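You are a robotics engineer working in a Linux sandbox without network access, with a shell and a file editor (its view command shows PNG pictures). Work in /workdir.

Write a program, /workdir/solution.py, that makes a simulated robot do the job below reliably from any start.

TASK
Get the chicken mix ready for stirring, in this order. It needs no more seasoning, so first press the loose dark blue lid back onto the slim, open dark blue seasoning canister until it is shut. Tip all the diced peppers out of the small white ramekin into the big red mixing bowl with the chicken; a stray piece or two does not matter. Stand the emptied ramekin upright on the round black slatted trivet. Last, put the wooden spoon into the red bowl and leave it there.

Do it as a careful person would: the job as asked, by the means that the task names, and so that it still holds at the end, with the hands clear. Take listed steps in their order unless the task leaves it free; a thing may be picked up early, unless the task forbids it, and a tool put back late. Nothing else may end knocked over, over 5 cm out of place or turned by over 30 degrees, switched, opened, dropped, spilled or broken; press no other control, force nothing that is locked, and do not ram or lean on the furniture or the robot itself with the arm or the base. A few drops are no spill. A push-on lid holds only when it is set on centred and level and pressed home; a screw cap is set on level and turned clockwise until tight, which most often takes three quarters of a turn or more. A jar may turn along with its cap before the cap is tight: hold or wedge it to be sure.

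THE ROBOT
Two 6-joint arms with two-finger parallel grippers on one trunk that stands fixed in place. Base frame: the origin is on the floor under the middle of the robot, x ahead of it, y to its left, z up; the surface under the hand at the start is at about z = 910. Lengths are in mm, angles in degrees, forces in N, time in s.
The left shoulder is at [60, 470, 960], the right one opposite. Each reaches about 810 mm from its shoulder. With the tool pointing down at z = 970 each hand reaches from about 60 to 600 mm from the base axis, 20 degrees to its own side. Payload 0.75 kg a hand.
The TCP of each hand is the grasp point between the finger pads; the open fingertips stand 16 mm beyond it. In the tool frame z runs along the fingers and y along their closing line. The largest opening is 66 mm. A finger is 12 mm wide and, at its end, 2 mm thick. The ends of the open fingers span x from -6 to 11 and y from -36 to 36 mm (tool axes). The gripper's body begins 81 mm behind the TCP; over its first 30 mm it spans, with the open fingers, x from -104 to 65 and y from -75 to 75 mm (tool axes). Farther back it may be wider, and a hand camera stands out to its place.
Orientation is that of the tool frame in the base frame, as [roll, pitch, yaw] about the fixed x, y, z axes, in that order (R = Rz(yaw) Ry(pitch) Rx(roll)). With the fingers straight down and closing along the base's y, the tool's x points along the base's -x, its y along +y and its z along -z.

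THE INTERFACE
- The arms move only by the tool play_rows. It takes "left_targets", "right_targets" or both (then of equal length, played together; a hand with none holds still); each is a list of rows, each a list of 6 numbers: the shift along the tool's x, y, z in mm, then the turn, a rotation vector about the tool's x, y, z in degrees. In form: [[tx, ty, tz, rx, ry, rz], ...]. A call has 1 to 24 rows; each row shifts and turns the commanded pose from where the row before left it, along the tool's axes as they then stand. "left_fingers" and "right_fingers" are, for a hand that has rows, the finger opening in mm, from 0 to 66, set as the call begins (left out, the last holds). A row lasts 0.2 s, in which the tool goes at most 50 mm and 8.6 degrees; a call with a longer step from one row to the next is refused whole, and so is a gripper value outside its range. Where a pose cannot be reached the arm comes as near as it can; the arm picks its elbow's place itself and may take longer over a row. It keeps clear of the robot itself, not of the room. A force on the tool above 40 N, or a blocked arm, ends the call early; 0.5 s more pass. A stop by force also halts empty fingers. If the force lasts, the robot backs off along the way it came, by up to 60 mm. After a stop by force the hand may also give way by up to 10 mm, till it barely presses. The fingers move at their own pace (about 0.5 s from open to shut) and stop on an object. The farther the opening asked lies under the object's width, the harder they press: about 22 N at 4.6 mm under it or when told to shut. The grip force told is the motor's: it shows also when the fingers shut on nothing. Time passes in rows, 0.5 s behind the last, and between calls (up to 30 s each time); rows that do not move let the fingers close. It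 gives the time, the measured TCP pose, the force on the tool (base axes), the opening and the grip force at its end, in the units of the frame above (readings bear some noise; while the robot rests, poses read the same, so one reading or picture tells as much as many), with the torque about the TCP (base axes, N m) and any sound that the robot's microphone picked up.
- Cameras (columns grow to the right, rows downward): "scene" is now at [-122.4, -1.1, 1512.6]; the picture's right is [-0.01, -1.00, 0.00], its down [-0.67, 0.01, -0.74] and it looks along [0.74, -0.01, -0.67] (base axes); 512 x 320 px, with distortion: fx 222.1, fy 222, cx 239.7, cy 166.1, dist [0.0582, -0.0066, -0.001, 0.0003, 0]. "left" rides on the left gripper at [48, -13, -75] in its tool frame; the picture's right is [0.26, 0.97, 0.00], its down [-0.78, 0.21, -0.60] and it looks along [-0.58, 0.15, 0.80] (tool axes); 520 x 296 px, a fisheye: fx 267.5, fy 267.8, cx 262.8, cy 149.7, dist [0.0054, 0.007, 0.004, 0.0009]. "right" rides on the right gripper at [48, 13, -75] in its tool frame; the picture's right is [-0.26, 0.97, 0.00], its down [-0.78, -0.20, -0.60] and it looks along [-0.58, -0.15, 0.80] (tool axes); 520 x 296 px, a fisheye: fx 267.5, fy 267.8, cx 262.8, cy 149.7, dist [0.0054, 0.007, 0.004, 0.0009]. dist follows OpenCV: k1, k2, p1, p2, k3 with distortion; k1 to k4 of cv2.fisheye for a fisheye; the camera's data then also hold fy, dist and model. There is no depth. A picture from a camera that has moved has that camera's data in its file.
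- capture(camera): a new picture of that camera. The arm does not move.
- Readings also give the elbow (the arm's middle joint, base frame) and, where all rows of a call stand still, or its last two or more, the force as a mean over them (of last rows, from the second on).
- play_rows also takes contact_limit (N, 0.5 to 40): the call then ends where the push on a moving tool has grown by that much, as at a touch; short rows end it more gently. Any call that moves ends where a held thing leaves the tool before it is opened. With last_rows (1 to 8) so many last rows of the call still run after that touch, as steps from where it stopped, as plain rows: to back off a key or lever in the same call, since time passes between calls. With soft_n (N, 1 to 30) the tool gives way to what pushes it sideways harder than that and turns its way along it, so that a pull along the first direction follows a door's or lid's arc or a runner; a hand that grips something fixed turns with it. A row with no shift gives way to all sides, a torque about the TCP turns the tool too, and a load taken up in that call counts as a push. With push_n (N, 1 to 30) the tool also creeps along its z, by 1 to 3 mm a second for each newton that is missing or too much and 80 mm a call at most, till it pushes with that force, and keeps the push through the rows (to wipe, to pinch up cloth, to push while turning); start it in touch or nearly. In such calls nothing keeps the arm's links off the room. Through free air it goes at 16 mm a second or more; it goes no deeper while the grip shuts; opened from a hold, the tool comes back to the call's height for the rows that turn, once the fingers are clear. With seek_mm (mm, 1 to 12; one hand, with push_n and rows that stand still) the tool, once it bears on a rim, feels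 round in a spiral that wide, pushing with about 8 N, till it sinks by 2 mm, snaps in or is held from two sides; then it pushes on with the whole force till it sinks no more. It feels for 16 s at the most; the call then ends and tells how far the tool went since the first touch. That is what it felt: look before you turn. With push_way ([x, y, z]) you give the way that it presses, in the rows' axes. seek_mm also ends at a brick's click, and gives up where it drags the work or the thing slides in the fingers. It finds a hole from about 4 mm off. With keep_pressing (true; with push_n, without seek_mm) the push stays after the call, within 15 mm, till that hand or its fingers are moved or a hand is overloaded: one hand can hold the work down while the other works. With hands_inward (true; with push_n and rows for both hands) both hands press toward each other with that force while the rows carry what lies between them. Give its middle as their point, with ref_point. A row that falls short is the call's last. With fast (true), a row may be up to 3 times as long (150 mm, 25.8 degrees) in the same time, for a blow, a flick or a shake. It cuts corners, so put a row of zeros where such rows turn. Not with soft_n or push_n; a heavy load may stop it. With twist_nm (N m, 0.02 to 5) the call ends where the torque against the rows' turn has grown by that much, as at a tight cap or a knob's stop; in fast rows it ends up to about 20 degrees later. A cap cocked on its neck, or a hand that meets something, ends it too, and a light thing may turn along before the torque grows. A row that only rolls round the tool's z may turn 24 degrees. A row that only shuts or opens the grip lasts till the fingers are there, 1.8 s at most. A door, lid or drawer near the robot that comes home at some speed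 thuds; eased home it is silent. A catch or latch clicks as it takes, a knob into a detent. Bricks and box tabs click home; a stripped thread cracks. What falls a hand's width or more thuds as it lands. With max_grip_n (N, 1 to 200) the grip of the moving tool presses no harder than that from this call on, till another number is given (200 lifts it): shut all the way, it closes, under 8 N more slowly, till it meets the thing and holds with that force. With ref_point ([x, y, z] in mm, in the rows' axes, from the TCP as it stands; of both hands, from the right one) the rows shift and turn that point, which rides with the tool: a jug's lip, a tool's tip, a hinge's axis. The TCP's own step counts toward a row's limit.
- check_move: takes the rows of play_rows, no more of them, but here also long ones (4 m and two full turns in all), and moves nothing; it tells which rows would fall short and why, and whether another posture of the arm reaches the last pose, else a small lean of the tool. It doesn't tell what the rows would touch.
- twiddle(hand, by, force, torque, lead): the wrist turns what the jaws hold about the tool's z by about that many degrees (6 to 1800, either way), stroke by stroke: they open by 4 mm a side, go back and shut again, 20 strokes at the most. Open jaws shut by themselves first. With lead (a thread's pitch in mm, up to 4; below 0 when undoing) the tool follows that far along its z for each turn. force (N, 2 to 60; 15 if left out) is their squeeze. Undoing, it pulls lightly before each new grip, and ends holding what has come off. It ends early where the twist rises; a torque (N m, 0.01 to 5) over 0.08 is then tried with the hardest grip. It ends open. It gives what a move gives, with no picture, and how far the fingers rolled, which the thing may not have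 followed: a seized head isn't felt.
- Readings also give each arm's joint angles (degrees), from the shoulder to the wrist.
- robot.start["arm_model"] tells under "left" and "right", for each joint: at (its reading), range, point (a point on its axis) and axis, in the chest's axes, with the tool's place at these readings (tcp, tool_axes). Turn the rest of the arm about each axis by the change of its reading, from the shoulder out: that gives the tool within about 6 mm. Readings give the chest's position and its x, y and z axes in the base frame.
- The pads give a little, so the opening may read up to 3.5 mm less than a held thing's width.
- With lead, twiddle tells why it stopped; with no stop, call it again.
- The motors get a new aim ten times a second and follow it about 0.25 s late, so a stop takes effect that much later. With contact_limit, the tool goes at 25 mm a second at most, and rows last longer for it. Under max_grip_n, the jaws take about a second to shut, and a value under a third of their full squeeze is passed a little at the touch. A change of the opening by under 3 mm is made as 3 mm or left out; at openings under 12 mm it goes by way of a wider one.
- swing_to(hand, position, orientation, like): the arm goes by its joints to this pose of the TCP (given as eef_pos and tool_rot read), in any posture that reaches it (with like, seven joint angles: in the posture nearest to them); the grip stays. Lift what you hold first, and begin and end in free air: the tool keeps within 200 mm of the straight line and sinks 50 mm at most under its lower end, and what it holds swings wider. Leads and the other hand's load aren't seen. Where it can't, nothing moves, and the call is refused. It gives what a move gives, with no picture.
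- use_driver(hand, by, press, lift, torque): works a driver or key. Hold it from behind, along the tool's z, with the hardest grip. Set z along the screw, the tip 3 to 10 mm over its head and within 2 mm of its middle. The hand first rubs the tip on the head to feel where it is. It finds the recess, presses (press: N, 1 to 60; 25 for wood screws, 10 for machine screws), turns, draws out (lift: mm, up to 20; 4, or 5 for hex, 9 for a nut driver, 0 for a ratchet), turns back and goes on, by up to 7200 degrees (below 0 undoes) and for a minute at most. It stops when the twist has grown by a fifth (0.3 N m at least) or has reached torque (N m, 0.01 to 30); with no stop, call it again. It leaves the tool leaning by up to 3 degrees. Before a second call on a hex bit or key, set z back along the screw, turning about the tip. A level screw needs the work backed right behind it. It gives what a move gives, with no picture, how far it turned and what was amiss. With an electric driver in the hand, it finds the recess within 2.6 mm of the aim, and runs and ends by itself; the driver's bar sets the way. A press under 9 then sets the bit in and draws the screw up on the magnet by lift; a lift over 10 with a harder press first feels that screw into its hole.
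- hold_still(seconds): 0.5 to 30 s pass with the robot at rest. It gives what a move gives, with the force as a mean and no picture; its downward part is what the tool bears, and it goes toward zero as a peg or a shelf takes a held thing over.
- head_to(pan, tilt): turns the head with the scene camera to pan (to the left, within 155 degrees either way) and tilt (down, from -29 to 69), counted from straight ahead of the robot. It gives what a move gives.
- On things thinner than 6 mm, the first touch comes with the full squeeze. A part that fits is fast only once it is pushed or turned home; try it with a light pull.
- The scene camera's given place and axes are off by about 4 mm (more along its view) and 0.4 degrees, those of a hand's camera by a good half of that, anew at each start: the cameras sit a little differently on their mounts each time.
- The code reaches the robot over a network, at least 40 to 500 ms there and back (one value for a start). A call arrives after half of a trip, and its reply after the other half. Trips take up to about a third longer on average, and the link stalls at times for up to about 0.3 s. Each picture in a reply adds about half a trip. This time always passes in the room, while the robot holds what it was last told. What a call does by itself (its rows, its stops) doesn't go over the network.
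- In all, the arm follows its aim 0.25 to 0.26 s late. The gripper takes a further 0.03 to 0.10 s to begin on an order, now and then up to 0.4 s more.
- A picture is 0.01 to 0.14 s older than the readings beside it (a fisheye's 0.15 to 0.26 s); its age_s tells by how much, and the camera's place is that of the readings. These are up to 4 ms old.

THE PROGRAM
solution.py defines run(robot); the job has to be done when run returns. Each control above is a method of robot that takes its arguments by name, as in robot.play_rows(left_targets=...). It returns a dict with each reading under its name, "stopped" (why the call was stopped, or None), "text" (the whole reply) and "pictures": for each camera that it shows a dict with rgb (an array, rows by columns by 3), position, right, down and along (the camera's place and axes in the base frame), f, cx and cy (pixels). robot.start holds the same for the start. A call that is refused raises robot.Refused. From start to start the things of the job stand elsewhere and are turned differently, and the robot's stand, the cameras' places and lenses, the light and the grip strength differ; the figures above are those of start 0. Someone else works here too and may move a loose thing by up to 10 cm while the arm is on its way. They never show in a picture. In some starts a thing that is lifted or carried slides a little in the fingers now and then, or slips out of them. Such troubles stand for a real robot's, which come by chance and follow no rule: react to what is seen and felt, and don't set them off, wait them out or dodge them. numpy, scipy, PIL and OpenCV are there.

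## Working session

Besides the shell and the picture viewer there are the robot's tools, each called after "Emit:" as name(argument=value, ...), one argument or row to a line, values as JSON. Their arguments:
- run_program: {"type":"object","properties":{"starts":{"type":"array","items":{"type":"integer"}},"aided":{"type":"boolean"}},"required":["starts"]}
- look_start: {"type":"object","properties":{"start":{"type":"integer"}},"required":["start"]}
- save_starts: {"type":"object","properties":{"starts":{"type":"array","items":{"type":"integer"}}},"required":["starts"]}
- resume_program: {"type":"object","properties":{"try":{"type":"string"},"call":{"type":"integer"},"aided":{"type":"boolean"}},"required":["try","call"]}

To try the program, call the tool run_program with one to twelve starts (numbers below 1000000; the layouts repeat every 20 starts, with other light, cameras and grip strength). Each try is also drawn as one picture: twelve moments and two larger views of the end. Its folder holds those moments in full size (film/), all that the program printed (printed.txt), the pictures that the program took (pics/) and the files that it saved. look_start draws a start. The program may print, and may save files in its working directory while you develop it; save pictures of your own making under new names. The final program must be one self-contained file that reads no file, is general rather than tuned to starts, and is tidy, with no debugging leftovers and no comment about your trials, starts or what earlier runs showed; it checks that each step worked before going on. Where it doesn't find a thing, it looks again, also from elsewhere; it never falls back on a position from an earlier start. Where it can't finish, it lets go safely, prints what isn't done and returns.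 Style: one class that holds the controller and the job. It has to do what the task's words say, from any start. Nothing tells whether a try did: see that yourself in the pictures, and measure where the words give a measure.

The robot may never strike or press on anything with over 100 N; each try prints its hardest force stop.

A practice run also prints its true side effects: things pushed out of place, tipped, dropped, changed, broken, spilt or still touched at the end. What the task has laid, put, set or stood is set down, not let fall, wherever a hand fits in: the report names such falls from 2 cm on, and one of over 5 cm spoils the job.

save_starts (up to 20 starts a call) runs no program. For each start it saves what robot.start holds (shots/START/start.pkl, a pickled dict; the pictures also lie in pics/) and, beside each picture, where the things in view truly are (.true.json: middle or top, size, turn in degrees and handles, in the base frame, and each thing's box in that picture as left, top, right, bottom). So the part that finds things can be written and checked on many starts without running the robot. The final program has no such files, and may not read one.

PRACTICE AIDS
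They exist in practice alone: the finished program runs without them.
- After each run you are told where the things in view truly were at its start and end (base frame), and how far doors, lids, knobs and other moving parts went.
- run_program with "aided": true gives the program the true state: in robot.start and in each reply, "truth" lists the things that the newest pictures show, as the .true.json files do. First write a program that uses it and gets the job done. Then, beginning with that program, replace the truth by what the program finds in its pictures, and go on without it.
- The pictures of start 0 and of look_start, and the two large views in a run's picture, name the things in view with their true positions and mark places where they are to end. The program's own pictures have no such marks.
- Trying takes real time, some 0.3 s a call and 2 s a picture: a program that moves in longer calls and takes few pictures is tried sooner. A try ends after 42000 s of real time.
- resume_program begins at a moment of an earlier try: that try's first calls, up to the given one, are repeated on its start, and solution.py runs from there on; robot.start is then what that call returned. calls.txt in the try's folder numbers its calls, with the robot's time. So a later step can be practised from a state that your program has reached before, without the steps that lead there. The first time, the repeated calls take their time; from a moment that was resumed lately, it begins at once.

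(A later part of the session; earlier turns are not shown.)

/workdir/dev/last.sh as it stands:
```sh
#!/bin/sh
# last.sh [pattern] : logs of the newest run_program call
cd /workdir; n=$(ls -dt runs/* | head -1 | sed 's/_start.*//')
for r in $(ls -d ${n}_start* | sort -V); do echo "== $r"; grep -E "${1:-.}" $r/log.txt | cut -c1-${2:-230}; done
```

Emit:
run_program(
  starts=[0,2,16],
  aided=true,
)

```text
start 0: the program ran to its end; ended at 130 s after 110 calls; force stops 0; side effects: none; picture: runs/022_start0/film.png
truly, at the start (base frame, mm): seasoning canister middle [400.0, -280.0, 965.0], turned -90.0 degrees; ramekin middle [360.0, 190.0, 939.0], turned -90.0 degrees; mixing bowl middle [400.0, -50.0, 966.0], turned -90.0 degrees; trivet middle [340.0, 360.0, 919.0], turned -90.0 degrees; wooden spoon middle [537.0, -345.0, 922.0], turned -89.0 degrees; canister lid middle [340.0, -380.0, 914.0], turned -90.0 degrees; spoon rest middle [537.0, -335.0, 917.0], turned -89.0 degrees; top worktop unit drawer middle [458.0, 370.0, 780.0], slid to 0.0 (shut 0.0, open 475.0)
truly, at the end (base frame, mm): seasoning canister middle [400.0, -280.0, 965.0], turned -90.0 degrees; ramekin middle [360.0, 190.0, 939.0], turned -90.0 degrees; mixing bowl middle [400.0, -50.0, 966.0], turned -90.0 degrees; trivet middle [340.0, 360.0, 919.0], turned -90.0 degrees; wooden spoon middle [537.0, -345.0, 922.0], turned -89.0 degrees; canister lid middle [343.0, -380.0, 914.0], turned -90.0 degrees; spoon rest middle [537.0, -335.0, 917.0], turned -89.0 degrees; top worktop unit drawer middle [458.0, 370.0, 780.0], slid to 0.0 (shut 0.0, open 475.0); chip bowl middle [580.0, -750.0, 953.0], turned -90.0 degrees
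truly, parts that move: top worktop unit drawer slides from 0 (shut) to 475 (open) mm: 0 at the start, 0 to 0 on the way, 0 at the end; right pan cupboard door turns from 0 (shut) to 108 (open) degrees: 0 at the start, 0 to 0 on the way, 0 at the end

start 2: the program ran to its end; ended at 48 s after 43 calls; force stops 0; side effects: seasoning can/cap is still touched; picture: runs/022_start2/film.png
truly, at the start (base frame, mm): seasoning canister middle [400.0, -180.0, 965.0], turned -90.0 degrees; ramekin middle [360.0, 290.0, 939.0], turned -90.0 degrees; mixing bowl middle [400.0, 50.0, 966.0], turned -90.0 degrees; trivet middle [340.0, 460.0, 919.0], turned -90.0 degrees; wooden spoon middle [537.0, -245.0, 922.0], turned -89.0 degrees; canister lid middle [340.0, -280.0, 914.0], turned -90.0 degrees; chip bowl middle [580.0, -650.0, 953.0], turned -90.0 degrees; top worktop unit drawer middle [458.0, 470.0, 780.0], slid to 0.0 (shut 0.0, open 475.0); spoon rest middle [537.0, -235.0, 917.0], turned -89.0 degrees
truly, at the end (base frame, mm): seasoning canister middle [400.0, -180.0, 965.0], turned -90.0 degrees; ramekin middle [360.0, 290.0, 939.0], turned -90.0 degrees; mixing bowl middle [400.0, 50.0, 966.0], turned -90.0 degrees; trivet middle [340.0, 460.0, 919.0], turned -90.0 degrees; wooden spoon middle [537.0, -245.0, 922.0], turned -89.0 degrees; canister lid middle [328.0, -282.0, 934.0], turned -84.0 degrees; spoon rest middle [537.0, -235.0, 917.0], turned -89.0 degrees; top worktop unit drawer middle [458.0, 470.0, 780.0], slid to 0.0 (shut 0.0, open 475.0); chip bowl middle [580.0, -650.0, 953.0], turned -90.0 degrees
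truly, parts that move: top worktop unit drawer slides from 0 (shut) to 475 (open) mm: 0 at the start, 0 to 0 on the way, 0 at the end; right pan cupboard door turns from 0 (shut) to 108 (open) degrees: 0 at the start, 0 to 0 on the way, 0 at the end

start 16: the program ran to its end; ended at 99 s after 113 calls; force stops 0; side effects: none; picture: runs/022_start16/film.png
truly, at the start (base frame, mm): seasoning canister middle [450.0, -280.0, 965.0], turned -90.0 degrees; ramekin middle [410.0, 190.0, 939.0], turned -90.0 degrees; mixing bowl middle [450.0, -50.0, 966.0], turned -90.0 degrees; trivet middle [390.0, 360.0, 919.0], turned -90.0 degrees; wooden spoon middle [587.0, -345.0, 922.0], turned -89.0 degrees; canister lid middle [390.0, -380.0, 914.0], turned -90.0 degrees; spoon rest middle [587.0, -335.0, 917.0], turned -89.0 degrees; top worktop unit drawer middle [508.0, 370.0, 780.0], slid to 0.0 (shut 0.0, open 475.0)
truly, at the end (base frame, mm): seasoning canister middle [450.0, -280.0, 965.0], turned -90.0 degrees; ramekin middle [410.0, 190.0, 939.0], turned -90.0 degrees; mixing bowl middle [450.0, -50.0, 966.0], turned -90.0 degrees; trivet middle [390.0, 360.0, 919.0], turned -90.0 degrees; wooden spoon middle [587.0, -345.0, 922.0], turned -89.0 degrees; canister lid middle [394.0, -381.0, 914.0], turned -91.0 degrees; spoon rest middle [587.0, -335.0, 917.0], turned -89.0 degrees; chip bowl middle [630.0, -750.0, 953.0], turned -90.0 degrees; top worktop unit drawer middle [508.0, 370.0, 780.0], slid to 0.0 (shut 0.0, open 475.0)
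truly, parts that move: top worktop unit drawer slides from 0 (shut) to 475 (open) mm: 0 at the start, 0 to 0 on the way, 0 at the end; right pan cupboard door turns from 0 (shut) to 108 (open) degrees: 0 at the start, 0 to 0 on the way, 0 at the end
```

```bash
/workdir/dev/last.sh 'RES|Error:' 200
```

```text
== runs/022_start0
RES 11 0.5 [-21.1  -3.    1.8] m0.1 z4.9 Fz23 | [-11.4   0.2   2. ] m0.7 z5.5 Fz4 | [-10.2   0.6   1.6] m0.7 z5.5 Fz3 (64.2, 2.7) up 63.0 0.1
RES 14 0.5 [-20.7   0.5   6.8] m0.9 z0.8 Fz7 | [-15.9  -0.4   6.5] m0.8 z0.8 Fz-1 | [-15.7  -0.3   6.6] m0.9 z0.6 Fz0 (65.0, 12.3) up 65.0 12.0
RES 13 -2.5 [-19.6  -0.6   6.9] m0.9 z0.3 Fz-5 | [-16.7  -0.6   7.1] m0.8 z-0.5 Fz0 | [-16.5  -0.6   7.3] m0.9 z-0.3 Fz1 (65.0, 13.7) up 65.0 13.6
RES 11 0.5 [-19.7  -0.4   7.6] m0.6 z0.1 Fz1 | [-14.5  -0.2   5.6] m0.8 z0.8 Fz-2 | [-14.4  -0.2   5.9] m0.8 z0.6 Fz0 (65.0, 11.1) up 64.8 10.7
RES 14 0.5 [-20.7  -0.2   7.1] m0.9 z-0.1 Fz7 | [-15.9  -0.4   6.6] m0.8 z0.4 Fz-3 | [-15.7  -0.2   6.9] m0.8 z0.2 Fz0 (65.0, 13.6) up 65.0 13.6
RES 13 -2.5 [-19.7  -1.3   7.1] m0.9 z0.6 Fz-3 | [-17.   -0.9   7.2] m0.8 z0.3 Fz2 | [-16.8  -0.9   7.3] m0.8 z0.4 Fz2 (65.1, 13.9) up 65.1 13.3
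== runs/022_start2
RES 11 0.5 [-21.1  -0.4   7.4] m0.8 z-0.0 Fz0 | [-15.3  -0.3   5.6] m0.8 z1.6 Fz-4 | [-20.   -0.2   5.2] m0.9 z2.2 Fz-4 (63.5, 0.1) up 63.5 0.1
RES 14 0.5 [-13.2   0.2   4.8] m0.8 z2.4 Fz7 | [-13.4   0.2   4.9] m0.8 z2.5 Fz-4 | [-13.2   0.3   4.8] m0.8 z2.4 Fz0 (65.8, 19.1) up 65.8 18.9
RuntimeError: the lid can't be made out
== runs/022_start16
RES 11 0.5 [-22.   -0.6   7.4] m0.8 z-0.2 Fz-4 | [-16.4  -0.6   6.8] m0.8 z0.1 Fz-3 | [-16.7   0.1   7. ] m0.7 z0.7 Fz-0 (65.0, 12.3) up 65.0 12.2
RES 14 0.5 [-22.4  -0.2   5.9] m0.9 z0.9 Fz6 | [-16.2  -0.4   6.3] m0.8 z0.8 Fz-4 | [-15.6  -0.4   5.9] m0.8 z1.4 Fz1 (65.0, 11.5) up 65.0 11.4
RES 13 -2.5 [-21.8  -0.7   7.4] m0.9 z-0.2 Fz-4 | [-16.9  -0.5   7.2] m0.8 z-0.2 Fz-3 | [-17.2  -0.1   7.6] m0.8 z-0.4 Fz-1 (65.0, 12.1) up 65.0 11.7
RES 11 0.5 [-23.9  -2.2   1.8] m0.1 z6.3 Fz11 | [-12.1   0.7   1.6] m0.7 z6.9 Fz0 | [-10.7   1.3   0.7] m0.9 z7.1 Fz1 (63.5, 1.0) up 63.1 0.1
RES 14 0.5 [-22.4   0.7   6.8] m0.8 z-0.3 Fz-0 | [-16.9  -0.4   6.8] m0.8 z-0.0 Fz-3 | [-16.8  -0.1   6.9] m0.8 z0.1 Fz-0 (65.0, 11.6) up 65.0 11.3
RES 13 -2.5 [-22.    0.8   7.1] m0.8 z-0.1 Fz-3 | [-17.   -0.4   7.2] m0.8 z-0.8 Fz-2 | [-16.7  -0.2   7.5] m0.8 z-0.9 Fz0 (65.0, 14.0) up 65.0 13.8
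```

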